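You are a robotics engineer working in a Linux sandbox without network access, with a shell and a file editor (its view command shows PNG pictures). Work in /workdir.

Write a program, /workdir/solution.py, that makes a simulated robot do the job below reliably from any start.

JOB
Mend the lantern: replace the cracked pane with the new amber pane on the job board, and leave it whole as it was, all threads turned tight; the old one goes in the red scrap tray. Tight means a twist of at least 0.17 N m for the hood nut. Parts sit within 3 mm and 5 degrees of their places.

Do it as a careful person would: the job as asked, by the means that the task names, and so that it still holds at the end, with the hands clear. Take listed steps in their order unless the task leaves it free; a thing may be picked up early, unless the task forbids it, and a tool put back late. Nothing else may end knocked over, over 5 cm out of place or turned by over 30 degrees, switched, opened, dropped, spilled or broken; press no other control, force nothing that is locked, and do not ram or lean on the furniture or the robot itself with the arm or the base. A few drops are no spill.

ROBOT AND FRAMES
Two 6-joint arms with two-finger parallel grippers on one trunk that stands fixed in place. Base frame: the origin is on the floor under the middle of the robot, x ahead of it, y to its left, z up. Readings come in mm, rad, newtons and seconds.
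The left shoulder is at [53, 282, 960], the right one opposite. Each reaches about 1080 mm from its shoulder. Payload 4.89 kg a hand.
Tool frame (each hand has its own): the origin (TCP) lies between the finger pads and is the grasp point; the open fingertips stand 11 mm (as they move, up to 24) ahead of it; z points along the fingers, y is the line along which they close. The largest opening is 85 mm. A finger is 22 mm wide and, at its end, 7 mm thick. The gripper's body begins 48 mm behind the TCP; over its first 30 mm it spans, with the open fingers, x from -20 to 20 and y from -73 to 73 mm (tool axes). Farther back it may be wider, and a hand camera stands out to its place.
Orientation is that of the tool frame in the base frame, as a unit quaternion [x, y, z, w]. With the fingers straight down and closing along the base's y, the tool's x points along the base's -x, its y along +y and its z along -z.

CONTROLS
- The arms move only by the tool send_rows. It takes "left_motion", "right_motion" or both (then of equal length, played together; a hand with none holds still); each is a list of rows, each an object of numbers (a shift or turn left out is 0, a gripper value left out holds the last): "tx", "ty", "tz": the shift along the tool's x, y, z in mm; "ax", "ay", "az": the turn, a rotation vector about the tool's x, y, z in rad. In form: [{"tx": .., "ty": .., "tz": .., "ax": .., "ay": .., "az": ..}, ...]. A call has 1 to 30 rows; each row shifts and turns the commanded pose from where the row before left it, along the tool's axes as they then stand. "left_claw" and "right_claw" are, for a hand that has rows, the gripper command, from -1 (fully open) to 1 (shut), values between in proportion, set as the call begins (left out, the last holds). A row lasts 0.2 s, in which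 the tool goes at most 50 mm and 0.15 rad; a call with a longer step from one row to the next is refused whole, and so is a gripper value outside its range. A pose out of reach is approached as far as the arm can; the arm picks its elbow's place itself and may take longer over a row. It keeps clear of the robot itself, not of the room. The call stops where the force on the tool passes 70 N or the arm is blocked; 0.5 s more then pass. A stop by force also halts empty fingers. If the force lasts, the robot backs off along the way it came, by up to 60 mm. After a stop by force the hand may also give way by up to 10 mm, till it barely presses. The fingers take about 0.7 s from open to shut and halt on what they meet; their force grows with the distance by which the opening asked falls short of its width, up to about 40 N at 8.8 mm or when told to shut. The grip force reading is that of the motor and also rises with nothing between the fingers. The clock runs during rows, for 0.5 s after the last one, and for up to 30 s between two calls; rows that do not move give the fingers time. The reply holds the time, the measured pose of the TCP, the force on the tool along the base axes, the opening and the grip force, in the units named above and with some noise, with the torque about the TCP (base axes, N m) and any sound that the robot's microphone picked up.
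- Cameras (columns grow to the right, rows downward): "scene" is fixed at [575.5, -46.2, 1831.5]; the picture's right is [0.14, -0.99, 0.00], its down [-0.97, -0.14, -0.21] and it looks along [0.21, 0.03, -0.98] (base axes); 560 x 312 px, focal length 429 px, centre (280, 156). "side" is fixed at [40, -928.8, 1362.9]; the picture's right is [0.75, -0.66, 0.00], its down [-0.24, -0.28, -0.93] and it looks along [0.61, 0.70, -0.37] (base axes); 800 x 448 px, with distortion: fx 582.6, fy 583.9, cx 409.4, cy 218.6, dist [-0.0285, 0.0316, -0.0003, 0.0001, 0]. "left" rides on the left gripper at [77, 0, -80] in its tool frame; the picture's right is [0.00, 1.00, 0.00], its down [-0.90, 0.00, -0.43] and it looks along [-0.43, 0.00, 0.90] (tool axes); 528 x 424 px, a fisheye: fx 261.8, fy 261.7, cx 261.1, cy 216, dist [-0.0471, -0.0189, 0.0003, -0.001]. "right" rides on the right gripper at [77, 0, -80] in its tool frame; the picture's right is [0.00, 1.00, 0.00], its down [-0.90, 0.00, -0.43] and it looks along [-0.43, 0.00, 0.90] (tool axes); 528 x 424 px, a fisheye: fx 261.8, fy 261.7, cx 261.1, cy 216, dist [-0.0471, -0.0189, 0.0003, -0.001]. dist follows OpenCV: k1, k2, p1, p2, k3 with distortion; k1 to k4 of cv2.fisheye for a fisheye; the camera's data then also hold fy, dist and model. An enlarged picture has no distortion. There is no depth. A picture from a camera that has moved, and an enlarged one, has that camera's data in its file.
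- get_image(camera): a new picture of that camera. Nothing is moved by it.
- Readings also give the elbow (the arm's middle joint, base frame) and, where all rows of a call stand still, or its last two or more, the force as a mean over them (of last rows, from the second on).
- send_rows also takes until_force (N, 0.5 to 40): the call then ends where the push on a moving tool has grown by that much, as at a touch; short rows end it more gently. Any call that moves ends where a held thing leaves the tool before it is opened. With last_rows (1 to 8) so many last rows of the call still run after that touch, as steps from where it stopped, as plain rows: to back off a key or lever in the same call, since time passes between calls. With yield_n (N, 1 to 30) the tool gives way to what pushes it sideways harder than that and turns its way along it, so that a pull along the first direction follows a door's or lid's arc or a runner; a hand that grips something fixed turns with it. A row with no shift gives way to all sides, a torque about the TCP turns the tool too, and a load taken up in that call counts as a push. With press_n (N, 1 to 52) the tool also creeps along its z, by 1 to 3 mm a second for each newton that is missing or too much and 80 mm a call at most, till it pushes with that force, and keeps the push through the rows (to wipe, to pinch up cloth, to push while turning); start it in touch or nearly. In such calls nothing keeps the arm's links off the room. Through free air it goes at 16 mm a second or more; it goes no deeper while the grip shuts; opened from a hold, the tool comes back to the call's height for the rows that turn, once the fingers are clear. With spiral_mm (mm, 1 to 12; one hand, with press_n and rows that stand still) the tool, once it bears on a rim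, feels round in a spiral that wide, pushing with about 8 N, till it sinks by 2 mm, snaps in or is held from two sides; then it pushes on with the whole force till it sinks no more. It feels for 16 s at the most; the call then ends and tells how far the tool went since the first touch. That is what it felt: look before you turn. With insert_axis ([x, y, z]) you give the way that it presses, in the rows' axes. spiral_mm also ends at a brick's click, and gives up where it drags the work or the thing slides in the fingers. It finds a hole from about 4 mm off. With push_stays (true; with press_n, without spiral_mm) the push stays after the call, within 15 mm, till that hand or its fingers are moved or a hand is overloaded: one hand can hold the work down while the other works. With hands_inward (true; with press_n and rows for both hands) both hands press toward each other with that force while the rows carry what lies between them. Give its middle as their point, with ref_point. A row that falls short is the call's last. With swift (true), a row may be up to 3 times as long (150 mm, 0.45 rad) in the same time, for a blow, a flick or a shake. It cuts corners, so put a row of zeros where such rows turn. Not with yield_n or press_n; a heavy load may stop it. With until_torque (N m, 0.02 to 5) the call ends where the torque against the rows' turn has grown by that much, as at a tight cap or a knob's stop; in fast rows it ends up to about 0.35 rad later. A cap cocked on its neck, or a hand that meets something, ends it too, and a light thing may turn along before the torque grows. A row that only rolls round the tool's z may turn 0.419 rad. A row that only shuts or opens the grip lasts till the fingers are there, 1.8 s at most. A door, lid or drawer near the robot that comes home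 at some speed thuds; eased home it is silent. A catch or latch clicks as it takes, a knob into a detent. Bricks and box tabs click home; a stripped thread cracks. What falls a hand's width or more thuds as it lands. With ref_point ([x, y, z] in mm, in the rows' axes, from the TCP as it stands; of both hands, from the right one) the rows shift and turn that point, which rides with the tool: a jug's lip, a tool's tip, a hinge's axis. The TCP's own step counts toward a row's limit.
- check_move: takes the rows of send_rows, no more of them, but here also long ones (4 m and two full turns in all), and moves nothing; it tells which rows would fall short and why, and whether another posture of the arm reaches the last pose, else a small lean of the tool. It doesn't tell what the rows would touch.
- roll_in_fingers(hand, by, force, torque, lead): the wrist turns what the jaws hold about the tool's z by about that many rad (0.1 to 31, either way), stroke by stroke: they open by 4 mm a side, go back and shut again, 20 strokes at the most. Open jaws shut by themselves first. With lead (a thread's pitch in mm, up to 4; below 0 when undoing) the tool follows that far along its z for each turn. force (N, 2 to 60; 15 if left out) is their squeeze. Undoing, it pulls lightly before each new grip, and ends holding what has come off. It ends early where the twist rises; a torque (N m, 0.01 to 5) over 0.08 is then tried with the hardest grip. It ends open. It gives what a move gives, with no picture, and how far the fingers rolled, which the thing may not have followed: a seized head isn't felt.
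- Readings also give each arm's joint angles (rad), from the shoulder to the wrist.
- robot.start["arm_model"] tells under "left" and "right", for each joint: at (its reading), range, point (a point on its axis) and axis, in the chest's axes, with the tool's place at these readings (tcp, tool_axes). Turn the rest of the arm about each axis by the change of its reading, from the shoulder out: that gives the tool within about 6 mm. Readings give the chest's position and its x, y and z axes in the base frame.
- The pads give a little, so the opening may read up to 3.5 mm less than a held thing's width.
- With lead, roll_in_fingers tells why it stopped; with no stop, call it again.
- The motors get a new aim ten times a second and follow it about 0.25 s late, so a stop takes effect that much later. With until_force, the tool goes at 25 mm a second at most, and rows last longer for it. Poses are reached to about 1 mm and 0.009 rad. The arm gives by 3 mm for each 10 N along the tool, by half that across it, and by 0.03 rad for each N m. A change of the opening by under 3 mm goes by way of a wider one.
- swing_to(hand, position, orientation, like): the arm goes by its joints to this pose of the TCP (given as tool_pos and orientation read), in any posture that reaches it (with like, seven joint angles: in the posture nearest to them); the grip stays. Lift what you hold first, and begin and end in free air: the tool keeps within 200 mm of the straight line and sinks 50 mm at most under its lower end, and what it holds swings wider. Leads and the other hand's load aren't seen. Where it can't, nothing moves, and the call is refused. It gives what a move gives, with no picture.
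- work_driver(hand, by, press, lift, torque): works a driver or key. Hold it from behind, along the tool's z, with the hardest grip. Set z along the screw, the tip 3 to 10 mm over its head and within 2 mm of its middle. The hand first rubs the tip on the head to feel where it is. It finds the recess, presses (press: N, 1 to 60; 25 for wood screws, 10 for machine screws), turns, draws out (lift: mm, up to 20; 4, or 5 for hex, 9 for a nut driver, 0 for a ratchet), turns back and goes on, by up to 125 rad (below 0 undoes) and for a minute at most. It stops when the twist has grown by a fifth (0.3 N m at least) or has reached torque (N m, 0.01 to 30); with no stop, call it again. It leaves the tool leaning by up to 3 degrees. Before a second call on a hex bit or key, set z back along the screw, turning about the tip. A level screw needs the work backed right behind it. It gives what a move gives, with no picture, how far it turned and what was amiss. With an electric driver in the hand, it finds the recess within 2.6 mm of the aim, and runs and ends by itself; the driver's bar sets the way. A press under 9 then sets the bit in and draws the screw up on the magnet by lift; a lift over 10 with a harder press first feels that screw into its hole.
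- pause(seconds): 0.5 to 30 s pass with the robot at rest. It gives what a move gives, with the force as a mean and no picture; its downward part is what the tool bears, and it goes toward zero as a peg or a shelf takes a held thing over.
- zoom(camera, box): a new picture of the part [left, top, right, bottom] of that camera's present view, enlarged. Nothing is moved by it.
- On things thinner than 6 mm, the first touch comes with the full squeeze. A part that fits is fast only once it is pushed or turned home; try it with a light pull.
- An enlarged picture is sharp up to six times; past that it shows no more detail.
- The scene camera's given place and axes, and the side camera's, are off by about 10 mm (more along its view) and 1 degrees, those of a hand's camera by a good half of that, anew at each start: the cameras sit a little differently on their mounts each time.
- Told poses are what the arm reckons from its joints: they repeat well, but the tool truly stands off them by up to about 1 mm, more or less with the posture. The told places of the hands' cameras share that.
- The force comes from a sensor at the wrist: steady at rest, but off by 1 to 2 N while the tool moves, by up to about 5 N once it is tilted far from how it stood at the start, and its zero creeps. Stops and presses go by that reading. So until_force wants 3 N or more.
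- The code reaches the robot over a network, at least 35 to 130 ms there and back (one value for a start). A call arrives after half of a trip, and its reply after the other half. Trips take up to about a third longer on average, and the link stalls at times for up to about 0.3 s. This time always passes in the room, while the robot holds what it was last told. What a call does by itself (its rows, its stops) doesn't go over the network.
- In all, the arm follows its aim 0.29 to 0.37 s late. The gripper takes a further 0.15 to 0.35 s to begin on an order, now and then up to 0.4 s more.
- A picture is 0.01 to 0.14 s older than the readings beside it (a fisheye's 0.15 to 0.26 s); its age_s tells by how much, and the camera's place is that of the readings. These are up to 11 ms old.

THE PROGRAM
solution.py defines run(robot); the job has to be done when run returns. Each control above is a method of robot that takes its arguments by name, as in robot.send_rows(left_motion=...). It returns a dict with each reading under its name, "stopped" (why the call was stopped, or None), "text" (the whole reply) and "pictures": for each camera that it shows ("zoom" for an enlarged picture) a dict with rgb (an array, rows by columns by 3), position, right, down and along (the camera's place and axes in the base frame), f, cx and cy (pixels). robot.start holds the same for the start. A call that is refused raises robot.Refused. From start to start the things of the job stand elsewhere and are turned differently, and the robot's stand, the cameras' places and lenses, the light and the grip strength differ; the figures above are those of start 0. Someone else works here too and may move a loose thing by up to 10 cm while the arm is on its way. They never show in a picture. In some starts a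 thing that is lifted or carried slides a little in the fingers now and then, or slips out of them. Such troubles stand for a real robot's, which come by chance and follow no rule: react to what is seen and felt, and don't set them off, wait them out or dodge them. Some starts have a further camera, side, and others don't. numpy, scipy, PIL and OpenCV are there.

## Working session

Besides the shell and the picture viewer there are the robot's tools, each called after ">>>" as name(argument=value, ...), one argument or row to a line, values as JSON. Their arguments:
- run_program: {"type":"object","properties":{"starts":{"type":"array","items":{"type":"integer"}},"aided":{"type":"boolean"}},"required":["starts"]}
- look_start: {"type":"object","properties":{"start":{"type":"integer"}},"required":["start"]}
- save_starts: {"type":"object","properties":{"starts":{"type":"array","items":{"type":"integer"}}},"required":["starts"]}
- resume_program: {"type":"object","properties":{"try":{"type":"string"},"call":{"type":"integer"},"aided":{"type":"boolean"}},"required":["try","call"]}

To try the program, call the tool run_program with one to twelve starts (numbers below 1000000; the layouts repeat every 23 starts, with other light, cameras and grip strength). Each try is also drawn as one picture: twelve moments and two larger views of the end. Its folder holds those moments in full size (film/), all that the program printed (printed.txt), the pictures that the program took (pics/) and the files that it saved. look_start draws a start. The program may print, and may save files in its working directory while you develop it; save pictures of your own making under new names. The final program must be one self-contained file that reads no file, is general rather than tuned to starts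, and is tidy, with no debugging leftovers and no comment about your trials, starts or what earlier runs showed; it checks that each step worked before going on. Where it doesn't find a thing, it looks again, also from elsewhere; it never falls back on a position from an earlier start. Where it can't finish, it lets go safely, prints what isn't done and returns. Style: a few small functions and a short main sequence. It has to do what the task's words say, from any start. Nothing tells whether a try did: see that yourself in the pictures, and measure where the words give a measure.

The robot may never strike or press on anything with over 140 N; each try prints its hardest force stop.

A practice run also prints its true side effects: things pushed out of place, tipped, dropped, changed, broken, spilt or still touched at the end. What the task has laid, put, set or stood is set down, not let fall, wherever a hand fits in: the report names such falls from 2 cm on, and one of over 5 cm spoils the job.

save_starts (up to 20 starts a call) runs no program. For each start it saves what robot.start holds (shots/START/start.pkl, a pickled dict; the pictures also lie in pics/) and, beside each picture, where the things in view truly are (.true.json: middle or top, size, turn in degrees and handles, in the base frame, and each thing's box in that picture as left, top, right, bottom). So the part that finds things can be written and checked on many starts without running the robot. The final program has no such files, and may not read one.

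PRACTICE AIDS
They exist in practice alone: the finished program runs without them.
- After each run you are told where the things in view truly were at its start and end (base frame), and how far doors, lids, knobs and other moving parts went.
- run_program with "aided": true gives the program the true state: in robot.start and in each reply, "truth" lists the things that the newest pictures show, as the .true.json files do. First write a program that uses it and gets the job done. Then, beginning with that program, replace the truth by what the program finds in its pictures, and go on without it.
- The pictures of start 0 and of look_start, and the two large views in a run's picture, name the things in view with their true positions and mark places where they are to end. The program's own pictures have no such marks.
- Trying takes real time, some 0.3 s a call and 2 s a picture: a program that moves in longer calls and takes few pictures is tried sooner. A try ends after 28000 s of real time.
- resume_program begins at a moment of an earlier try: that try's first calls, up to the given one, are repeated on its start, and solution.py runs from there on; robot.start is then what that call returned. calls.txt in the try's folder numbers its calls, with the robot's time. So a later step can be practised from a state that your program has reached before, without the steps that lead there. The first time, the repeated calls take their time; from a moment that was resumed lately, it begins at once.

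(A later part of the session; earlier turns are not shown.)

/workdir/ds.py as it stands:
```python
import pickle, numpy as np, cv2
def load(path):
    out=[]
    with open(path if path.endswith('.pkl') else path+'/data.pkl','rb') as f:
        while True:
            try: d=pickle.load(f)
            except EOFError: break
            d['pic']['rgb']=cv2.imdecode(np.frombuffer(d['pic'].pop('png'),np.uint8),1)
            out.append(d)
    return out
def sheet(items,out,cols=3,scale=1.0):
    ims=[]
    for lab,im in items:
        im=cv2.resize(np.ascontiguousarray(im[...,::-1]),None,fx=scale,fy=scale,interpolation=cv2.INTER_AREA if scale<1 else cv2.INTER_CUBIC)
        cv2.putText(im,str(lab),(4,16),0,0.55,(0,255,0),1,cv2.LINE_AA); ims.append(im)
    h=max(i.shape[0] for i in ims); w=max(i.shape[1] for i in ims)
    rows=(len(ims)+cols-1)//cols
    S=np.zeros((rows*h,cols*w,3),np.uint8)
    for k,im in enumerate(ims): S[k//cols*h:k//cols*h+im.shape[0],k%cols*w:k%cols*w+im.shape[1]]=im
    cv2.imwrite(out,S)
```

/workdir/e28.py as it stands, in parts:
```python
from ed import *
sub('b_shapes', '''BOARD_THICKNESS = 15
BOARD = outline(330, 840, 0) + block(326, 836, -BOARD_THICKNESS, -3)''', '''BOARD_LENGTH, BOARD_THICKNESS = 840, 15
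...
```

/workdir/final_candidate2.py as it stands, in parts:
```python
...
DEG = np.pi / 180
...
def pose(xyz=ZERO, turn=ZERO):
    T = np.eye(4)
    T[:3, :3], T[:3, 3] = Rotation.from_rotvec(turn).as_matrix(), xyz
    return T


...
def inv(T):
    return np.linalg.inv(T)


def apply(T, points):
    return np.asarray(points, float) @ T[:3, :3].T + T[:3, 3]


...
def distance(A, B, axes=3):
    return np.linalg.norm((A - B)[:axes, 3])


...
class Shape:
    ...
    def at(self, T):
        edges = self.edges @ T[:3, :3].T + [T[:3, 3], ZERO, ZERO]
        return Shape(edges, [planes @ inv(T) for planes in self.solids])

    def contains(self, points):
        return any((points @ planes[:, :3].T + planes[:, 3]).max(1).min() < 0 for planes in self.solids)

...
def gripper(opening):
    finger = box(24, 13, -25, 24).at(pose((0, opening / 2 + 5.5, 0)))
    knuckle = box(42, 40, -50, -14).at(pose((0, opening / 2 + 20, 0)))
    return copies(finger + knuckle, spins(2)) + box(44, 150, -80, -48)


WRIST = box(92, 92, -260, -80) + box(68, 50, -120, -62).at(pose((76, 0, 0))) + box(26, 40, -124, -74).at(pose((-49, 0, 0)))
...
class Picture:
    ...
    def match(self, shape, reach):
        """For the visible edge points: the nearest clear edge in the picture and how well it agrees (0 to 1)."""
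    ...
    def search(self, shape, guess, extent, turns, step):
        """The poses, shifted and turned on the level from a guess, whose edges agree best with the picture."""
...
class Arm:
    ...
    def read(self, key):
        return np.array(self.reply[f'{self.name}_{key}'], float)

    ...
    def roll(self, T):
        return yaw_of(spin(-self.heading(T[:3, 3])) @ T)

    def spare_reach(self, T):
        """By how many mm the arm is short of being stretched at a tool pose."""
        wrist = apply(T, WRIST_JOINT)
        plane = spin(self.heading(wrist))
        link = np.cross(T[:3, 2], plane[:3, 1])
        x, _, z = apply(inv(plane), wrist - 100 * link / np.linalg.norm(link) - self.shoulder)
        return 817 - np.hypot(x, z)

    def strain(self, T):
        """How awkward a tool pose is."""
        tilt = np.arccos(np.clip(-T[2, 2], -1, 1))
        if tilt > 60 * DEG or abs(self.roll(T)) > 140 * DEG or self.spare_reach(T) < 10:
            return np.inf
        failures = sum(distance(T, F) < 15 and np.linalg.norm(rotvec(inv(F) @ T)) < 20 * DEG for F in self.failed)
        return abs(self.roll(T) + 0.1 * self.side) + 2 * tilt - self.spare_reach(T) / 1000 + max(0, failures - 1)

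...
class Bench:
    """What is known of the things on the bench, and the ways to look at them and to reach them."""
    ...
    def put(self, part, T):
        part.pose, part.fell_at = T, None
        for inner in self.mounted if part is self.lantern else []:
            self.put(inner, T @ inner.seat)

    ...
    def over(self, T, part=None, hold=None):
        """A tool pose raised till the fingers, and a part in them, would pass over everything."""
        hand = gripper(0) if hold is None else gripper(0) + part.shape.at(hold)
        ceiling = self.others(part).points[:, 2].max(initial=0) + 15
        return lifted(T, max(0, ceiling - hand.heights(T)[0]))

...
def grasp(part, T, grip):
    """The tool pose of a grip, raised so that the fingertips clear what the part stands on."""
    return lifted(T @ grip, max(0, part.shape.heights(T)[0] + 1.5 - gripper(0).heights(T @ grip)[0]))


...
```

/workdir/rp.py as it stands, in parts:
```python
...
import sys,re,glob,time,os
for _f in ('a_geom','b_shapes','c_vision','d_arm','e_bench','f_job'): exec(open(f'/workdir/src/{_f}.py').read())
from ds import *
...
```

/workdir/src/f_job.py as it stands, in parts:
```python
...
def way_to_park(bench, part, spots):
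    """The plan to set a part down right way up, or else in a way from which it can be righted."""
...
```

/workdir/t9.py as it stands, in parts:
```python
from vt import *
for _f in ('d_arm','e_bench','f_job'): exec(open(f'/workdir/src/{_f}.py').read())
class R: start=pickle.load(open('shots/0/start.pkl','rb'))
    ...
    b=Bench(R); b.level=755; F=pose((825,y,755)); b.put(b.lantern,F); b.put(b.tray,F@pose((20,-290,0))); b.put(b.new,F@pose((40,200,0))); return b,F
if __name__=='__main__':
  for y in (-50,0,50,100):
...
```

>>> run_program(
  starts=[140,141,142,143,144,145,146,147,148,149,150,151],
)

```text
start 140: the program ran to its end; ended at 858 s after 398 calls; force stops 0; side effects: none; picture: runs/040_start140/film.png
truly, at the start (base frame, mm): amber pane middle [865.0, 200.0, 812.0], turned -90.0 degrees; amber pane middle [825.0, -50.0, 828.0], turned 0.0 degrees; amber pane middle [825.0, 50.0, 828.0], turned 0.0 degrees; brass keeper middle [825.0, 0.0, 892.0], turned -90.0 degrees; lantern hood middle [825.0, 0.0, 923.0], turned -90.0 degrees; hood nut middle [775.0, 50.0, 908.0], turned -90.0 degrees; hood nut middle [875.0, -50.0, 908.0], turned -90.0 degrees; cracked pane middle [775.0, 0.0, 828.0], turned -90.0 degrees; red scrap tray top [845.0, -290.0, 759.0], turned -90.0 degrees
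truly, at the end (base frame, mm): amber pane middle [776.0, 0.0, 828.0], turned -90.0 degrees; amber pane middle [825.0, -50.0, 828.0], turned 0.0 degrees; amber pane middle [875.0, 0.0, 828.0], turned -90.0 degrees; amber pane middle [825.0, 50.0, 828.0], turned 0.0 degrees; brass keeper middle [825.0, 1.0, 892.0], turned -90.0 degrees; lantern hood middle [825.0, 1.0, 923.0], turned -90.0 degrees; hood nut middle [775.0, 50.0, 908.0], turned -66.0 degrees; hood nut middle [875.0, -50.0, 908.0], turned -5.0 degrees; cracked pane middle [845.0, -314.0, 761.0], turned 180.0 degrees; red scrap tray top [845.0, -290.0, 759.0], turned -90.0 degrees; scrap tray middle [845.0, -290.0, 770.0], turned -90.0 degrees
The near nut is tight at 0.26 N m.
The far nut is tight at 0.27 N m.
The lantern is mended.

start 141: the program ran to its end; ended at 850 s after 393 calls; force stops 0; side effects: none; picture: runs/040_start141/film.png
truly, at the start (base frame, mm): amber pane middle [865.0, 250.0, 812.0], turned -90.0 degrees; amber pane middle [825.0, 0.0, 828.0], turned 0.0 degrees; amber pane middle [825.0, 100.0, 828.0], turned 0.0 degrees; brass keeper middle [825.0, 50.0, 892.0], turned -90.0 degrees; lantern hood middle [825.0, 50.0, 923.0], turned -90.0 degrees; hood nut middle [775.0, 100.0, 908.0], turned -90.0 degrees; hood nut middle [875.0, 0.0, 908.0], turned -90.0 degrees; cracked pane middle [775.0, 50.0, 828.0], turned -90.0 degrees; red scrap tray top [845.0, -240.0, 759.0], turned -90.0 degrees
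truly, at the end (base frame, mm): amber pane middle [773.0, 47.0, 828.0], turned -90.0 degrees; amber pane middle [823.0, -3.0, 828.0], turned 0.0 degrees; amber pane middle [873.0, 47.0, 828.0], turned -90.0 degrees; amber pane middle [823.0, 97.0, 828.0], turned 0.0 degrees; brass keeper middle [823.0, 47.0, 892.0], turned -90.0 degrees; lantern hood middle [824.0, 47.0, 923.0], turned -90.0 degrees; hood nut middle [773.0, 97.0, 908.0], turned -50.0 degrees; hood nut middle [873.0, -3.0, 908.0], turned -116.0 degrees; cracked pane middle [847.0, -214.0, 761.0], turned 180.0 degrees; red scrap tray top [845.0, -239.0, 759.0], turned -90.0 degrees
The near nut is tight at 0.29 N m.
The far nut is tight at 0.27 N m.
The lantern is mended.

start 142: the program ran to its end; ended at 898 s after 404 calls; force stops 0; side effects: none; picture: runs/040_start142/film.png
truly, at the start (base frame, mm): amber pane middle [865.0, 200.0, 812.0], turned -90.0 degrees; amber pane middle [825.0, -50.0, 828.0], turned 0.0 degrees; amber pane middle [825.0, 50.0, 828.0], turned 0.0 degrees; brass keeper middle [825.0, 0.0, 892.0], turned -90.0 degrees; lantern hood middle [825.0, 0.0, 923.0], turned -90.0 degrees; hood nut middle [775.0, 50.0, 908.0], turned -90.0 degrees; hood nut middle [875.0, -50.0, 908.0], turned -90.0 degrees; cracked pane middle [775.0, 0.0, 828.0], turned -90.0 degrees; red scrap tray top [845.0, -290.0, 759.0], turned -90.0 degrees; scrap tray middle [845.0, -290.0, 770.0], turned -90.0 degrees
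truly, at the end (base frame, mm): amber pane middle [775.0, -1.0, 828.0], turned -90.0 degrees; amber pane middle [825.0, -51.0, 828.0], turned 0.0 degrees; amber pane middle [875.0, -1.0, 828.0], turned -90.0 degrees; amber pane middle [825.0, 49.0, 828.0], turned 0.0 degrees; brass keeper middle [825.0, -1.0, 892.0], turned -90.0 degrees; lantern hood middle [825.0, -1.0, 923.0], turned -90.0 degrees; hood nut middle [775.0, 49.0, 908.0], turned -64.0 degrees; hood nut middle [875.0, -51.0, 908.0], turned 3.0 degrees; cracked pane middle [846.0, -314.0, 761.0], turned 180.0 degrees; red scrap tray top [845.0, -290.0, 759.0], turned -90.0 degrees; scrap tray middle [845.0, -290.0, 770.0], turned -90.0 degrees
The near nut is tight at 0.27 N m.
the far nut is no longer where it was
The far nut is tight at 0.26 N m.
The lantern is mended.

start 143: the program ran to its end; ended at 872 s after 388 calls; force stops 0; side effects: none; picture: runs/040_start143/film.png
truly, at the start (base frame, mm): amber pane middle [865.0, 200.0, 812.0], turned -90.0 degrees; amber pane middle [825.0, -50.0, 828.0], turned 0.0 degrees; amber pane middle [825.0, 50.0, 828.0], turned 0.0 degrees; brass keeper middle [825.0, 0.0, 892.0], turned -90.0 degrees; lantern hood middle [825.0, 0.0, 923.0], turned -90.0 degrees; hood nut middle [775.0, 50.0, 908.0], turned -90.0 degrees; hood nut middle [875.0, -50.0, 908.0], turned -90.0 degrees; cracked pane middle [775.0, 0.0, 828.0], turned -90.0 degrees; red scrap tray top [845.0, -290.0, 759.0], turned -90.0 degrees
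truly, at the end (base frame, mm): amber pane middle [775.0, -2.0, 828.0], turned -90.0 degrees; amber pane middle [825.0, -52.0, 828.0], turned 0.0 degrees; amber pane middle [875.0, -2.0, 828.0], turned -90.0 degrees; amber pane middle [826.0, 48.0, 828.0], turned 0.0 degrees; brass keeper middle [825.0, -2.0, 892.0], turned -90.0 degrees; lantern hood middle [826.0, -2.0, 923.0], turned -90.0 degrees; hood nut middle [775.0, 48.0, 908.0], turned -66.0 degrees; hood nut middle [875.0, -52.0, 908.0], turned -15.0 degrees; cracked pane middle [845.0, -314.0, 761.0], turned -180.0 degrees; red scrap tray top [845.0, -290.0, 759.0], turned -90.0 degrees; scrap tray middle [845.0, -290.0, 770.0], turned -90.0 degrees
The near nut is tight at 0.26 N m.
The far nut is tight at 0.26 N m.
The lantern is mended.

start 144: the program ran to its end; ended at 827 s after 383 calls; force stops 0; side effects: none; picture: runs/040_start144/film.png
truly, at the start (base frame, mm): amber pane middle [865.0, 200.0, 812.0], turned -90.0 degrees; amber pane middle [825.0, -50.0, 828.0], turned 0.0 degrees; amber pane middle [825.0, 50.0, 828.0], turned 0.0 degrees; brass keeper middle [825.0, 0.0, 892.0], turned -90.0 degrees; lantern hood middle [825.0, 0.0, 923.0], turned -90.0 degrees; hood nut middle [775.0, 50.0, 908.0], turned -90.0 degrees; hood nut middle [875.0, -50.0, 908.0], turned -90.0 degrees; cracked pane middle [775.0, 0.0, 828.0], turned -90.0 degrees; red scrap tray top [845.0, -290.0, 759.0], turned -90.0 degrees
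truly, at the end (base frame, mm): amber pane middle [775.0, 0.0, 828.0], turned -90.0 degrees; amber pane middle [825.0, -50.0, 828.0], turned 0.0 degrees; amber pane middle [875.0, 0.0, 828.0], turned -90.0 degrees; amber pane middle [825.0, 50.0, 828.0], turned 0.0 degrees; brass keeper middle [826.0, 0.0, 892.0], turned -90.0 degrees; lantern hood middle [826.0, 0.0, 923.0], turned -90.0 degrees; hood nut middle [775.0, 49.0, 908.0], turned -64.0 degrees; hood nut middle [876.0, -50.0, 908.0], turned 11.0 degrees; cracked pane middle [847.0, -315.0, 761.0], turned 180.0 degrees; red scrap tray top [845.0, -291.0, 759.0], turned -90.0 degrees; scrap tray middle [845.0, -291.0, 770.0], turned -90.0 degrees
The near nut is tight at 0.27 N m.
The far nut is tight at 0.26 N m.
The lantern is mended.

start 145: the program ran to its end; ended at 1128 s after 514 calls; force stops 0; side effects: lantern nut0 on the floor; picture: runs/040_start145/film.png
truly, at the start (base frame, mm): amber pane middle [865.0, 150.0, 812.0], turned -90.0 degrees; amber pane middle [825.0, -100.0, 828.0], turned 0.0 degrees; brass keeper middle [825.0, -50.0, 892.0], turned -90.0 degrees; lantern hood middle [825.0, -50.0, 923.0], turned -90.0 degrees; hood nut middle [775.0, 0.0, 908.0], turned -90.0 degrees; hood nut middle [875.0, -100.0, 908.0], turned -90.0 degrees; cracked pane middle [775.0, -50.0, 828.0], turned -90.0 degrees; red scrap tray top [845.0, -340.0, 759.0], turned -90.0 degrees; scrap tray middle [845.0, -340.0, 770.0], turned -90.0 degrees
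truly, at the end (base frame, mm): amber pane middle [865.0, 150.0, 812.0], turned -90.0 degrees; amber pane middle [825.0, -100.0, 828.0], turned 0.0 degrees; amber pane middle [825.0, 0.0, 828.0], turned 0.0 degrees; brass keeper middle [825.0, -50.0, 892.0], turned -90.0 degrees; lantern hood middle [825.0, -50.0, 923.0], turned -90.0 degrees; hood nut middle [450.0, 548.0, 13.0], turned -89.0 degrees; hood nut middle [711.0, -180.0, 762.0], turned -48.0 degrees; cracked pane middle [775.0, -50.0, 828.0], turned -90.0 degrees; red scrap tray top [845.0, -340.0, 759.0], turned -90.0 degrees; scrap tray middle [845.0, -340.0, 770.0], turned -90.0 degrees; lantern leaflet middle [1099.0, -344.0, 873.0], turned -83.0 degrees; lantern frame middle [824.0, -50.0, 830.0], turned -90.0 degrees; job board middle [795.0, -50.0, 755.0], turned -90.0 degrees
the near nut slipped out of the fingers
cannot find the near nut
cannot find the near nut
cannot find the near nut
cannot find the near nut
cannot find the near nut
cannot find the near nut
cannot find the near nut
cannot find the near nut
cannot find the near nut
cannot find the near nut
cannot find the near nut
cannot find the near nut
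cannot find the near nut
giving up; not done: park near nut, park hood, park keeper, scrap cracked pane, fit_in new pane, fit_in keeper, fit_in hood, screw_on near nut, screw_on far nut

start 146: the program ran to its end; ended at 850 s after 390 calls; force stops 0; side effects: none; picture: runs/040_start146/film.png
truly, at the start (base frame, mm): amber pane middle [865.0, 200.0, 812.0], turned -90.0 degrees; amber pane middle [825.0, -50.0, 828.0], turned 0.0 degrees; amber pane middle [825.0, 50.0, 828.0], turned 0.0 degrees; brass keeper middle [825.0, 0.0, 892.0], turned -90.0 degrees; lantern hood middle [825.0, 0.0, 923.0], turned -90.0 degrees; hood nut middle [775.0, 50.0, 908.0], turned -90.0 degrees; hood nut middle [875.0, -50.0, 908.0], turned -90.0 degrees; cracked pane middle [775.0, 0.0, 828.0], turned -90.0 degrees; red scrap tray top [845.0, -290.0, 759.0], turned -90.0 degrees; scrap tray middle [845.0, -290.0, 770.0], turned -90.0 degrees; lantern frame middle [824.0, 0.0, 830.0], turned -90.0 degrees; job board middle [795.0, 0.0, 755.0], turned -90.0 degrees
truly, at the end (base frame, mm): amber pane middle [775.0, -1.0, 828.0], turned -90.0 degrees; amber pane middle [825.0, -50.0, 828.0], turned 0.0 degrees; amber pane middle [875.0, 0.0, 828.0], turned -90.0 degrees; amber pane middle [825.0, 50.0, 828.0], turned 0.0 degrees; brass keeper middle [825.0, 0.0, 892.0], turned -91.0 degrees; lantern hood middle [826.0, -1.0, 923.0], turned -90.0 degrees; hood nut middle [775.0, 50.0, 908.0], turned -64.0 degrees; hood nut middle [875.0, -51.0, 908.0], turned -12.0 degrees; cracked pane middle [846.0, -315.0, 761.0], turned 180.0 degrees; red scrap tray top [845.0, -290.0, 759.0], turned -90.0 degrees; scrap tray middle [845.0, -290.0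, 770.0], turned -90.0 degrees
The near nut is tight at 0.25 N m.
The far nut is tight at 0.29 N m.
The lantern is mended.

start 147: the program ran to its end; ended at 852 s after 391 calls; force stops 0; side effects: none; picture: runs/040_start147/film.png
truly, at the start (base frame, mm): amber pane middle [865.0, 150.0, 812.0], turned -90.0 degrees; amber pane middle [825.0, -100.0, 828.0], turned 0.0 degrees; amber pane middle [825.0, 0.0, 828.0], turned 0.0 degrees; brass keeper middle [825.0, -50.0, 892.0], turned -90.0 degrees; lantern hood middle [825.0, -50.0, 923.0], turned -90.0 degrees; hood nut middle [775.0, 0.0, 908.0], turned -90.0 degrees; hood nut middle [875.0, -100.0, 908.0], turned -90.0 degrees; cracked pane middle [775.0, -50.0, 828.0], turned -90.0 degrees; red scrap tray top [845.0, -340.0, 759.0], turned -90.0 degrees
truly, at the end (base frame, mm): amber pane middle [775.0, -51.0, 828.0], turned -91.0 degrees; amber pane middle [825.0, -101.0, 828.0], turned 0.0 degrees; amber pane middle [875.0, -51.0, 828.0], turned -90.0 degrees; amber pane middle [825.0, -1.0, 828.0], turned 0.0 degrees; brass keeper middle [824.0, -52.0, 892.0], turned -90.0 degrees; lantern hood middle [825.0, -51.0, 923.0], turned -90.0 degrees; hood nut middle [775.0, -1.0, 908.0], turned -58.0 degrees; hood nut middle [875.0, -101.0, 908.0], turned -6.0 degrees; cracked pane middle [845.0, -365.0, 761.0], turned 180.0 degrees; red scrap tray top [845.0, -340.0, 759.0], turned -90.0 degrees; scrap tray middle [845.0, -340.0, 770.0], turned -90.0 degrees
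The near nut is tight at 0.28 N m.
The far nut is tight at 0.26 N m.
The lantern is mended.

start 148: the program ran to its end; ended at 861 s after 381 calls; force stops 0; side effects: none; picture: runs/040_start148/film.png
truly, at the start (base frame, mm): amber pane middle [865.0, 200.0, 812.0], turned -90.0 degrees; amber pane middle [825.0, -50.0, 828.0], turned 0.0 degrees; amber pane middle [825.0, 50.0, 828.0], turned 0.0 degrees; brass keeper middle [825.0, 0.0, 892.0], turned -90.0 degrees; lantern hood middle [825.0, 0.0, 923.0], turned -90.0 degrees; hood nut middle [775.0, 50.0, 908.0], turned -90.0 degrees; hood nut middle [875.0, -50.0, 908.0], turned -90.0 degrees; cracked pane middle [775.0, 0.0, 828.0], turned -90.0 degrees; red scrap tray top [845.0, -290.0, 759.0], turned -90.0 degrees
truly, at the end (base frame, mm): amber pane middle [776.0, -2.0, 828.0], turned -90.0 degrees; amber pane middle [826.0, -51.0, 828.0], turned 0.0 degrees; amber pane middle [876.0, -1.0, 828.0], turned -90.0 degrees; amber pane middle [826.0, 49.0, 828.0], turned 0.0 degrees; brass keeper middle [826.0, -1.0, 892.0], turned -90.0 degrees; lantern hood middle [827.0, -1.0, 923.0], turned -90.0 degrees; hood nut middle [776.0, 49.0, 908.0], turned -53.0 degrees; hood nut middle [876.0, -51.0, 908.0], turned -13.0 degrees; cracked pane middle [849.0, -316.0, 761.0], turned 180.0 degrees; red scrap tray top [845.0, -291.0, 759.0], turned -90.0 degrees; scrap tray middle [845.0, -291.0, 770.0], turned -90.0 degrees
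The near nut is tight at 0.26 N m.
The far nut is tight at 0.29 N m.
The lantern is mended.

start 149: the program ran to its end; ended at 854 s after 382 calls; force stops 0; side effects: none; picture: runs/040_start149/film.png
truly, at the start (base frame, mm): amber pane middle [865.0, 200.0, 812.0], turned -90.0 degrees; amber pane middle [825.0, -50.0, 828.0], turned 0.0 degrees; amber pane middle [825.0, 50.0, 828.0], turned 0.0 degrees; brass keeper middle [825.0, 0.0, 892.0], turned -90.0 degrees; lantern hood middle [825.0, 0.0, 923.0], turned -90.0 degrees; hood nut middle [775.0, 50.0, 908.0], turned -90.0 degrees; hood nut middle [875.0, -50.0, 908.0], turned -90.0 degrees; cracked pane middle [775.0, 0.0, 828.0], turned -90.0 degrees; red scrap tray top [845.0, -290.0, 759.0], turned -90.0 degrees
truly, at the end (base frame, mm): amber pane middle [776.0, -5.0, 828.0], turned -90.0 degrees; amber pane middle [826.0, -54.0, 828.0], turned 0.0 degrees; amber pane middle [876.0, -4.0, 828.0], turned -89.0 degrees; amber pane middle [826.0, 46.0, 828.0], turned 1.0 degrees; brass keeper middle [826.0, -4.0, 892.0], turned -89.0 degrees; lantern hood middle [827.0, -4.0, 923.0], turned -90.0 degrees; hood nut middle [776.0, 45.0, 908.0], turned -50.0 degrees; hood nut middle [876.0, -54.0, 908.0], turned -12.0 degrees; cracked pane middle [845.0, -315.0, 761.0], turned 180.0 degrees; red scrap tray top [845.0, -290.0, 759.0], turned -90.0 degrees; scrap tray middle [845.0, -290.0, 770.0], turned -90.0 degrees
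The near nut is tight at 0.26 N m.
The far nut is tight at 0.26 N m.
The lantern is mended.

start 150: the program ran to its end; ended at 637 s after 180 calls; force stops 0; side effects: none; picture: runs/040_start150/film.png
truly, at the start (base frame, mm): amber pane middle [865.0, 200.0, 812.0], turned -90.0 degrees; amber pane middle [825.0, -50.0, 828.0], turned 0.0 degrees; amber pane middle [825.0, 50.0, 828.0], turned 0.0 degrees; brass keeper middle [825.0, 0.0, 892.0], turned -90.0 degrees; lantern hood middle [825.0, 0.0, 923.0], turned -90.0 degrees; hood nut middle [775.0, 50.0, 908.0], turned -90.0 degrees; hood nut middle [875.0, -50.0, 908.0], turned -90.0 degrees; cracked pane middle [775.0, 0.0, 828.0], turned -90.0 degrees; red scrap tray top [845.0, -290.0, 759.0], turned -90.0 degrees
truly, at the end (base frame, mm): amber pane middle [865.0, 200.0, 812.0], turned -90.0 degrees; amber pane middle [825.0, -51.0, 828.0], turned 0.0 degrees; amber pane middle [825.0, 49.0, 828.0], turned 0.0 degrees; brass keeper middle [825.0, -1.0, 892.0], turned -90.0 degrees; lantern hood middle [825.0, -1.0, 923.0], turned -90.0 degrees; hood nut middle [775.0, 49.0, 908.0], turned -90.0 degrees; hood nut middle [857.0, -43.0, 914.0], turned 93.0 degrees; cracked pane middle [775.0, -1.0, 828.0], turned -90.0 degrees; red scrap tray top [845.0, -290.0, 759.0], turned -90.0 degrees; lantern frame middle [825.0, -1.0, 830.0], turned -90.0 degrees; job board middle [795.0, 0.0, 755.0], turned -90.0 degrees; scrap tray middle [845.0, -290.0, 770.0], turned -90.0 degrees; lantern leaflet middle [1127.0, -280.0, 873.0], turned -80.0 degrees
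the far nut slipped out of the fingers
no hand can get at the far nut
no hand can get at the far nut
no hand can get at the far nut
no hand can get at the far nut
no hand can get at the far nut
no hand can get at the far nut
no hand can get at the far nut
no hand can get at the far nut
no hand can get at the far nut
no hand can get at the far nut
no hand can get at the far nut
no hand can get at the far nut
no hand can get at the far nut
giving up; not done: park far nut, park near nut, park hood, park keeper, scrap cracked pane, fit_in new pane, fit_in keeper, fit_in hood, screw_on near nut, screw_on far nut

start 151: the program ran to its end; ended at 852 s after 390 calls; force stops 0; side effects: none; picture: runs/040_start151/film.png
truly, at the start (base frame, mm): amber pane middle [865.0, 200.0, 812.0], turned -90.0 degrees; amber pane middle [825.0, -50.0, 828.0], turned 0.0 degrees; amber pane middle [825.0, 50.0, 828.0], turned 0.0 degrees; brass keeper middle [825.0, 0.0, 892.0], turned -90.0 degrees; lantern hood middle [825.0, 0.0, 923.0], turned -90.0 degrees; hood nut middle [775.0, 50.0, 908.0], turned -90.0 degrees; hood nut middle [875.0, -50.0, 908.0], turned -90.0 degrees; cracked pane middle [775.0, 0.0, 828.0], turned -90.0 degrees; red scrap tray top [845.0, -290.0, 759.0], turned -90.0 degrees
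truly, at the end (base frame, mm): amber pane middle [776.0, 0.0, 828.0], turned -91.0 degrees; amber pane middle [824.0, -51.0, 828.0], turned -1.0 degrees; amber pane middle [875.0, -1.0, 828.0], turned -91.0 degrees; amber pane middle [826.0, 49.0, 828.0], turned -1.0 degrees; brass keeper middle [825.0, -1.0, 892.0], turned -91.0 degrees; lantern hood middle [825.0, -1.0, 923.0], turned -91.0 degrees; hood nut middle [776.0, 50.0, 908.0], turned -65.0 degrees; hood nut middle [875.0, -51.0, 908.0], turned 0.0 degrees; cracked pane middle [846.0, -314.0, 761.0], turned -180.0 degrees; red scrap tray top [845.0, -290.0, 759.0], turned -90.0 degrees; scrap tray middle [845.0, -290.0, 770.0], turned -90.0 degrees
The near nut is tight at 0.27 N m.
The far nut is tight at 0.26 N m.
The lantern is mended.
```

```bash
cd /workdir; cmp solution.py runs/040_start150/solution.py && cp solution.py final_candidate2.py; for r in 145 150; do echo $r; grep -nE "zoom|get_image" runs/040_start$r/calls.txt | sed -n 14,34p | awk '{printf "%s %s %s; ", $1,$2,$4}'; echo; done; sed -n 60,100p runs/040_start150/calls.txt | awk '{printf "%s %s %s; ", $1,$2,$4}'; echo; sed -n 100,150p runs/040_start145/calls.txt | awk '{printf "%s %s %s; ", $1,$2,$4}'; ls runs/040_start150/pics | grep png | sed -n 20,34p; ls runs/040_start145/pics | grep png | sed -n 24,40p
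```

```text
145
20:20 60.7 zoom; 22:22 64.4 zoom; 24:24 70.3 zoom; 30:30 85.4 get_image; 32:32 88.5 get_image; 33:33 90.9 zoom; 36:36 97.1 zoom; 38:38 99.4 zoom; 40:40 103.2 zoom; 42:42 109.1 zoom; 45:45 115.3 get_image; 47:47 118.1 get_image; 48:48 120.8 zoom; 50:50 123.7 zoom; 51:51 125.6 zoom; 53:53 128.0 get_image; 56:56 133.1 zoom; 113:113 262.0 zoom; 115:115 268.5 zoom; 116:116 270.1 zoom; 118:118 272.1 get_image; 
150
34:34 81.0 get_image; 36:36 83.8 get_image; 37:37 86.3 zoom; 39:39 89.0 zoom; 40:40 90.7 zoom; 42:42 93.1 get_image; 45:45 98.2 zoom; 102:102 218.7 zoom; 104:104 223.8 get_image; 108:108 251.1 zoom; 110:110 256.0 get_image; 114:114 283.2 zoom; 116:116 288.1 get_image; 120:120 314.9 zoom; 122:122 319.8 get_image; 126:126 348.3 zoom; 128:128 353.6 get_image; 132:132 383.5 zoom; 134:134 388.4 get_image; 138:138 415.8 zoom; 140:140 420.8 get_image; 
60 128.9 send_rows; 61 132.0 send_rows; 62 135.5 send_rows; 63 136.8 send_rows; 64 137.7 send_rows; 65 140.8 send_rows; 66 144.1 send_rows; 67 145.4 send_rows; 68 146.3 send_rows; 69 149.4 send_rows; 70 152.9 send_rows; 71 154.2 send_rows; 72 155.2 send_rows; 73 158.3 send_rows; 74 161.6 send_rows; 75 162.9 send_rows; 76 163.8 send_rows; 77 167.1 send_rows; 78 170.6 send_rows; 79 171.8 send_rows; 80 172.7 send_rows; 81 175.8 send_rows; 82 179.1 send_rows; 83 180.4 send_rows; 84 181.3 send_rows; 85 184.4 send_rows; 86 188.1 send_rows; 87 189.4 send_rows; 88 190.3 send_rows; 89 193.5 send_rows; 90 196.8 send_rows; 91 198.1 send_rows; 92 199.0 send_rows; 93 202.3 send_rows; 94 205.6 send_rows; 95 206.9 send_rows; 96 208.8 send_rows; 97 210.7 send_rows; 98 212.8 send_rows; 99 214.3 send_rows; 100 215.2 send_rows; 
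100 229.7 send_rows; 101 231.0 send_rows; 102 231.8 send_rows; 103 234.9 send_rows; 104 238.4 send_rows; 105 239.7 send_rows; 106 241.6 send_rows; 107 243.4 send_rows; 108 246.7 send_rows; 109 255.4 send_rows; 110 257.8 send_rows; 111 259.3 send_rows; 112 262.0 send_rows; 113 262.0 zoom; 114 268.4 send_rows; 115 268.5 zoom; 116 270.1 zoom; 117 272.0 send_rows; 118 272.1 get_image; 119 275.7 send_rows; 120 277.1 send_rows; 121 277.2 zoom; 122 279.6 send_rows; 123 280.9 send_rows; 124 282.5 send_rows; 125 285.4 send_rows; 126 289.7 send_rows; 127 291.0 send_rows; 128 291.9 send_rows; 129 295.7 send_rows; 130 299.8 send_rows; 131 301.1 send_rows; 132 302.1 send_rows; 133 306.0 send_rows; 134 310.3 send_rows; 135 311.5 send_rows; 136 312.4 send_rows; 137 316.3 send_rows; 138 320.6 send_rows; 139 321.9 send_rows; 140 322.7 send_rows; 141 327.0 send_rows; 142 331.1 send_rows; 143 332.4 send_rows; 144 334.2 send_rows; 145 336.5 send_rows; 146 339.4 send_rows; 147 340.9 send_rows; 148 341.8 send_rows; 149 344.8 send_rows; 150 344.9 zoom; 047_zoom.png
050_zoom.png
051_zoom.png
054_right.png
058_zoom.png
128_zoom.png
130_right.png
135_zoom.png
137_right.png
142_zoom.png
144_right.png
149_zoom.png
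151_right.png
156_zoom.png
158_right.png
045_zoom.png
048_zoom.png
050_zoom.png
053_zoom.png
057_right.png
059_right.png
060_zoom.png
063_zoom.png
064_zoom.png
066_right.png
070_zoom.png
138_zoom.png
140_zoom.png
141_zoom.png
144_right.png
147_zoom.png
180_zoom.png
```

View /workdir/runs/040_start150/film.png

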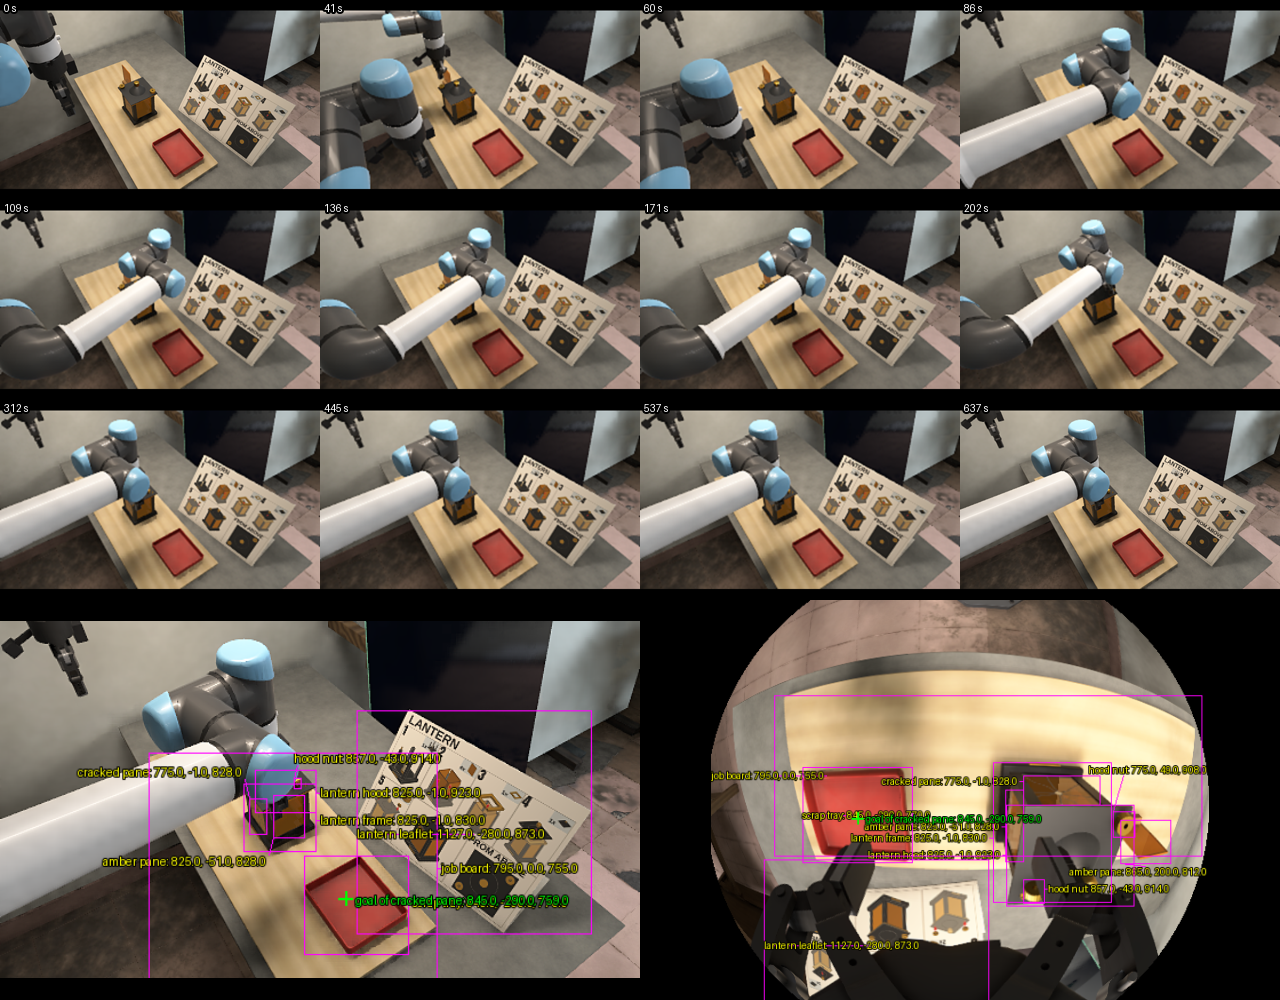

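```bash
cd /workdir && python3 - <<'E'
import cv2,json,glob
from ds import sheet
ims=[]
for f in ['runs/040_start150/pics/128_zoom.png','runs/040_start150/pics/135_zoom.png','runs/040_start150/pics/130_right.png','runs/040_start145/pics/180_zoom.png']+sorted(glob.glob('runs/040_start145/pics/18[1-9]*.png'))[:2]:
    im=cv2.imread(f)[...,::-1]; print(f,json.load(open(f[:-3]+'json'))['position'])
    s=500/max(im.shape[:2]); ims.append((f[9:-4],cv2.resize(im,None,fx=s,fy=s,interpolation=cv2.INTER_AREA)))
sheet(ims[:12],'v/a.png',3)
E
for r in runs/022_start48 runs/024_start79 runs/025_start83 runs/031_start108 runs/031_start112 runs/034_start121 runs/034_start125 runs/039_start130; do echo $r; python3 - $r <<'E'
import sys,re
L=open(sys.argv[1]+'/log.txt').read().split('\n')
for k,l in enumerate(L):
    if 'TROUBLE' in l and 'nut slipped' in l:
        step=[x for x in L[:k] if x.startswith('==')][-1]
        rows=[re.search(r'\[.*?\]',x)[0] for x in L[k-4:k] if x.startswith('    ')][-2:]
        f=next((x for x in L[k:] if re.match(r'  identify .* nut True',x)),'')
        print('  ',step,rows,'->',f.split('->')[-1][:60])
E
done
```

```text
runs/040_start150/pics/128_zoom.png [759.5, -50.7, 1077.2]
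runs/040_start150/pics/135_zoom.png [749.9, -41.5, 1077.1]
runs/040_start150/pics/130_right.png [663.3, -130.9, 1084.1]
runs/040_start145/pics/180_zoom.png [668.6, -1.4, 1083.5]
runs/040_start145/pics/182_right.png [580.0, -22.0, 1083.6]
runs/040_start145/pics/184_right.png [719.1, -271.3, 1084.4]
runs/022_start48
   == screw_on near nut ['[718.4, -64.7, 807.5]', '[719.7, -65.2, 931.3]'] ->  [ 697.   -25.5  769.     0.  -180.     0. ] 
   == screw_on near nut ['[694.5, 13.5, 805.8]', '[694.9, 13.3, 975.3]'] -> 
runs/024_start79
   == park far nut ['[871.9, -51.7, 956.9]', '[707.2, -132.3, 991.3]'] ->  [ 783.3 -185.4  755.7    0.     0.    -0.3] 
runs/025_start83
   == park far nut ['[871.0, -52.2, 956.3]', '[726.7, -121.5, 992.7]'] ->  [ 705.4  -86.7  768.9   -0.1 -180.     0. ] 
runs/031_start108
   == screw_on near nut ['[691.2, 80.9, 783.2]', '[691.3, 81.0, 808.5]'] ->  [ 695.4   82.8  755.5   -0.     0.  -167.2] 
   == screw_on near nut ['[693.2, 36.6, 808.7]', '[692.7, 36.1, 971.0]'] ->  [615.5  -8.2 755.5  -0.    0.   -0.8] 
runs/031_start112
   == screw_on near nut ['[696.5, 178.1, 805.7]', '[696.3, 179.1, 967.5]'] ->  [685.  168.8 754.6   0.    0.    0.1] 
runs/034_start121
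   == park near nut ['[685.1, 29.2, 990.8]', '[684.5, 29.2, 821.0]'] ->  [683.8  29.2 756.3  -0.    0.  -12.1] 
runs/034_start125
   == screw_on near nut ['[687.7, 29.5, 781.1]', '[687.5, 29.4, 805.7]'] ->  [687.1  31.  755.   -0.    0.  -21.3] 
runs/039_start130
   == screw_on far nut ['[706.7, -181.6, 807.5]', '[707.3, -182.0, 914.1]'] ->  [ 708.7 -174.6  755.    -0.     0.    -0.4] 
   == screw_on far nut ['[705.5, -175.9, 782.5]', '[705.3, -175.9, 807.6]'] ->  [ 707.4 -173.9  755.    -0.     0.     0.1] 
```

View /workdir/v/a.png

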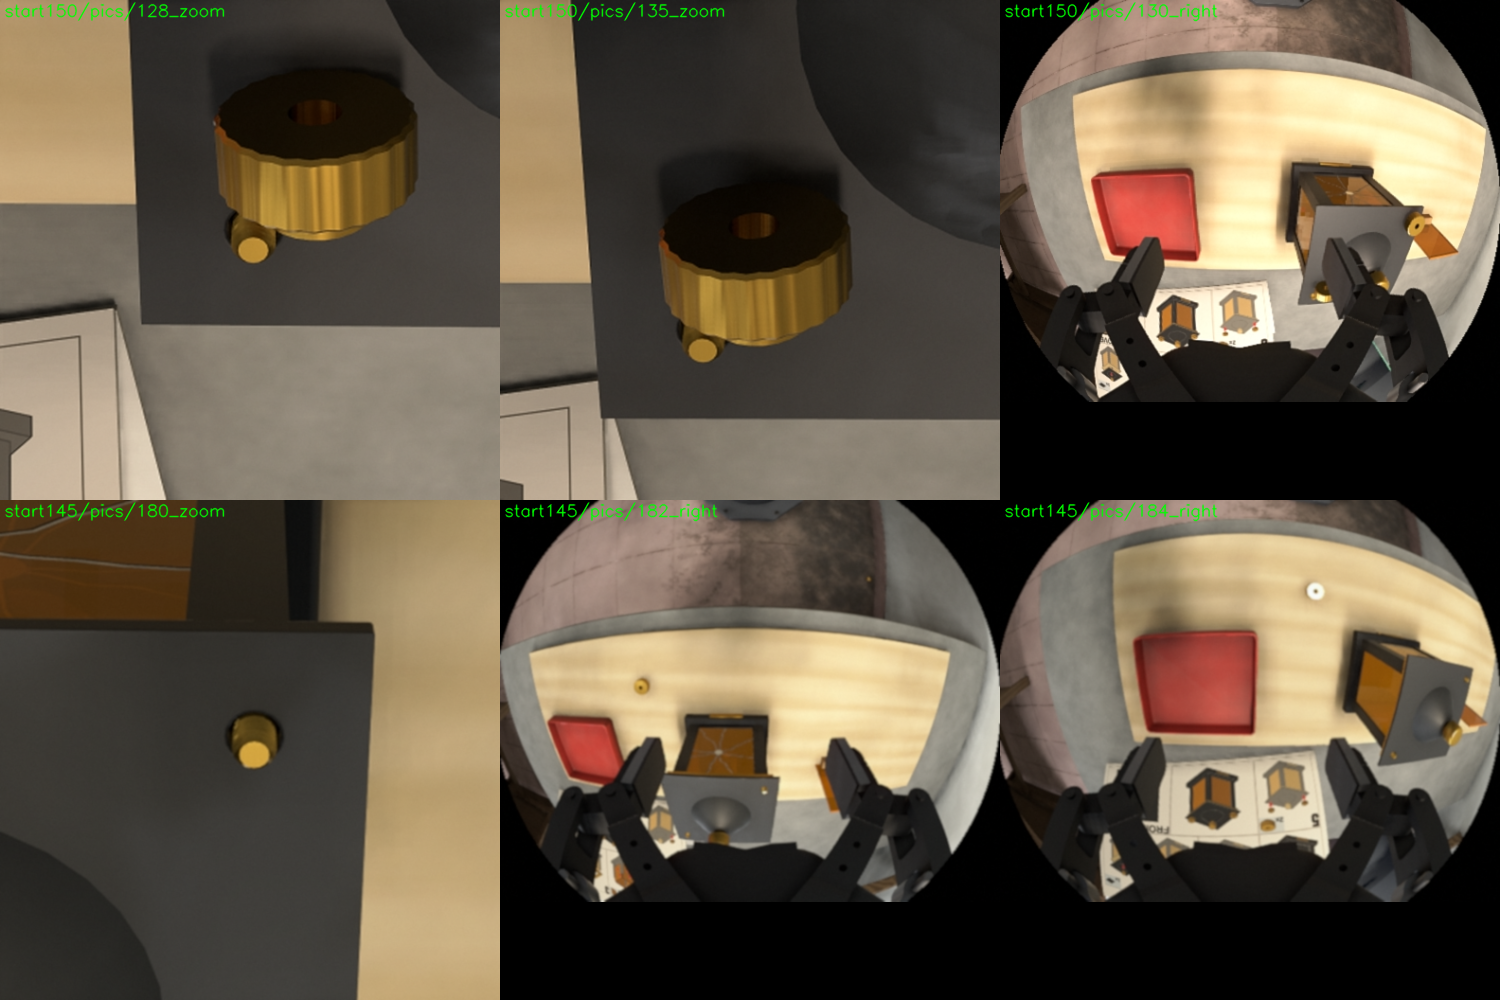

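```bash
cd /workdir && ls shots | head -30 | tr '\n' ' '; ls *.py | tr '\n' ' '; cat > cov.py <<'E'
import sys,pickle,time
for _f in ('a_geom','b_shapes','c_vision','d_arm','e_bench','f_job'): exec(open(f'/workdir/src/{_f}.py').read())
np.set_printoptions(suppress=True, precision=1, linewidth=200)
class R: start=pickle.load(open('/workdir/shots/0/start.pkl','rb'))
def world(y0,which=1):
    b=Bench(R); b.level=755.; n=b.nuts[which]; b.mounted.remove(n)
    b.put(b.lantern,pose((825,y0,755))); b.board.pose=pose((795,y0,755)); b.tray.pose=pose((845,y0-290,755)); b.new.pose=pose((865,y0+200,755))
    spots=[pose((710+dx,y0-130+dy,755)) for dx,dy in ((0,0),(-26,0),(0,-26),(-26,-26),(-20,26),(26,-20))]
    return b,n,spots
if __name__=='__main__':
    b,n,spots=world(0)
    n.pose=pose((859,-43,901),(0,0,183*DEG))@n.rests[1]
    print(apply(n.pose,(0,0,7)),n.pose[:3,2])
    for arm in b.arms:
        for k,g in enumerate(n.grips):
            out=[]
            for j,tw in enumerate(n.twins):
                T=n.pose@tw@g
                if arm.strain(T)==np.inf: continue
                tool=grasp(n,n.pose@tw,g)
                hit=[p.name for p in b.things if p is not n and (p.shape.at(p.pose).contains((H:=(gripper(40.5)+WRIST).at(tool)).points) or H.contains(p.shape.at(p.pose).points))]
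                out.append(f"[tilt {np.arccos(-T[2,2])/DEG:.0f} roll {arm.roll(T)/DEG:.0f} sp {arm.spare_reach(b.over(tool,n,inv(g))):.0f} d {distance(tool,T):.0f} {hit}]")
            if out: print(arm.name,k,*out)
    t=time.time(); print(way_to_park(b,n,spots) is not None,time.time()-t)
E
python3 cov.py
```

```text
0 1 10 11 12 13 14 15 16 17 18 19 2 20 21 22 23 24 25 26 27 28 29 3 30 31 32 33 34 35 ds.py e1.py e10.py e11.py e12.py e13.py e14.py e15.py e16.py e17.py e18.py e19.py e2.py e20.py e21.py e22.py e23.py e24.py e25.py e26.py e27.py e28.py e29.py e3.py e4.py e5.py e6.py e7.py e8.py e9.py ed.py final_candidate.py final_candidate2.py fp.py fp2.py h130.py lib.py mont.py pv.py res.py rp.py solution.py st.py summ.py t1.py t10.py t11.py t12.py t13.py t14.py t15.py t16.py t17.py t18.py t19.py t2.py t20.py t21.py t22.py t23.py t24.py t3.py t30.py t31.py t32.py t33.py t34.py t35.py t4.py t5.py t6.py t7.py t8.py t9.py u1.py u2.py u3.py u4.py u5.py u6.py vt.py [861.  -42.9 913.2] [-1.  -0.1  0. ]
left 7 [tilt 56 roll 25 sp 111 d 5 ['hood']] [tilt 55 roll 25 sp 133 d 3 ['hood']] [tilt 56 roll 25 sp 153 d 5 ['hood']]
left 9 [tilt 55 roll 26 sp 5 d 12 ['keeper', 'hood']] [tilt 45 roll 25 sp 30 d 5 ['keeper', 'hood']] [tilt 38 roll 25 sp 58 d 3 ['hood']] [tilt 35 roll 25 sp 89 d 1 ['hood']] [tilt 38 roll 25 sp 120 d 3 ['hood']] [tilt 45 roll 25 sp 147 d 5 ['hood']] [tilt 55 roll 24 sp 167 d 12 ['hood', 'near nut']]
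left 11 [tilt 15 roll 24 sp -3 d 0 ['hood']] [tilt 30 roll 24 sp 34 d 0 ['keeper', 'hood']] [tilt 45 roll 24 sp 66 d 2 ['keeper', 'hood']] [tilt 60 roll 24 sp 88 d 21 ['hood']]
right 7 [tilt 56 roll -14 sp 208 d 5 ['hood']] [tilt 55 roll -14 sp 192 d 3 ['hood']] [tilt 56 roll -14 sp 175 d 5 ['hood']]
right 9 [tilt 55 roll -13 sp 196 d 12 ['keeper', 'hood']] [tilt 45 roll -13 sp 183 d 5 ['keeper', 'hood']] [tilt 38 roll -13 sp 164 d 3 ['hood']] [tilt 35 roll -14 sp 142 d 1 ['hood']] [tilt 38 roll -14 sp 119 d 3 ['hood']] [tilt 45 roll -14 sp 99 d 5 ['hood']] [tilt 55 roll -14 sp 81 d 12 ['hood', 'near nut']]
right 11 [tilt 45 roll -13 sp 70 d 2 ['keeper', 'hood']] [tilt 30 roll -13 sp 48 d 0 ['keeper', 'hood']] [tilt 15 roll -13 sp 22 d 0 ['hood']] [tilt nan roll -14 sp -4 d 0 ['hood']]
False 45.629886627197266/workdir/cov.py:22: RuntimeWarning: invalid value encountered in arccos
  out.append(f"[tilt {np.arccos(-T[2,2])/DEG:.0f} roll {arm.roll(T)/DEG:.0f} sp {arm.spare_reach(b.over(tool,n,inv(g))):.0f} d {distance(tool,T):.0f} {hit}]")
```

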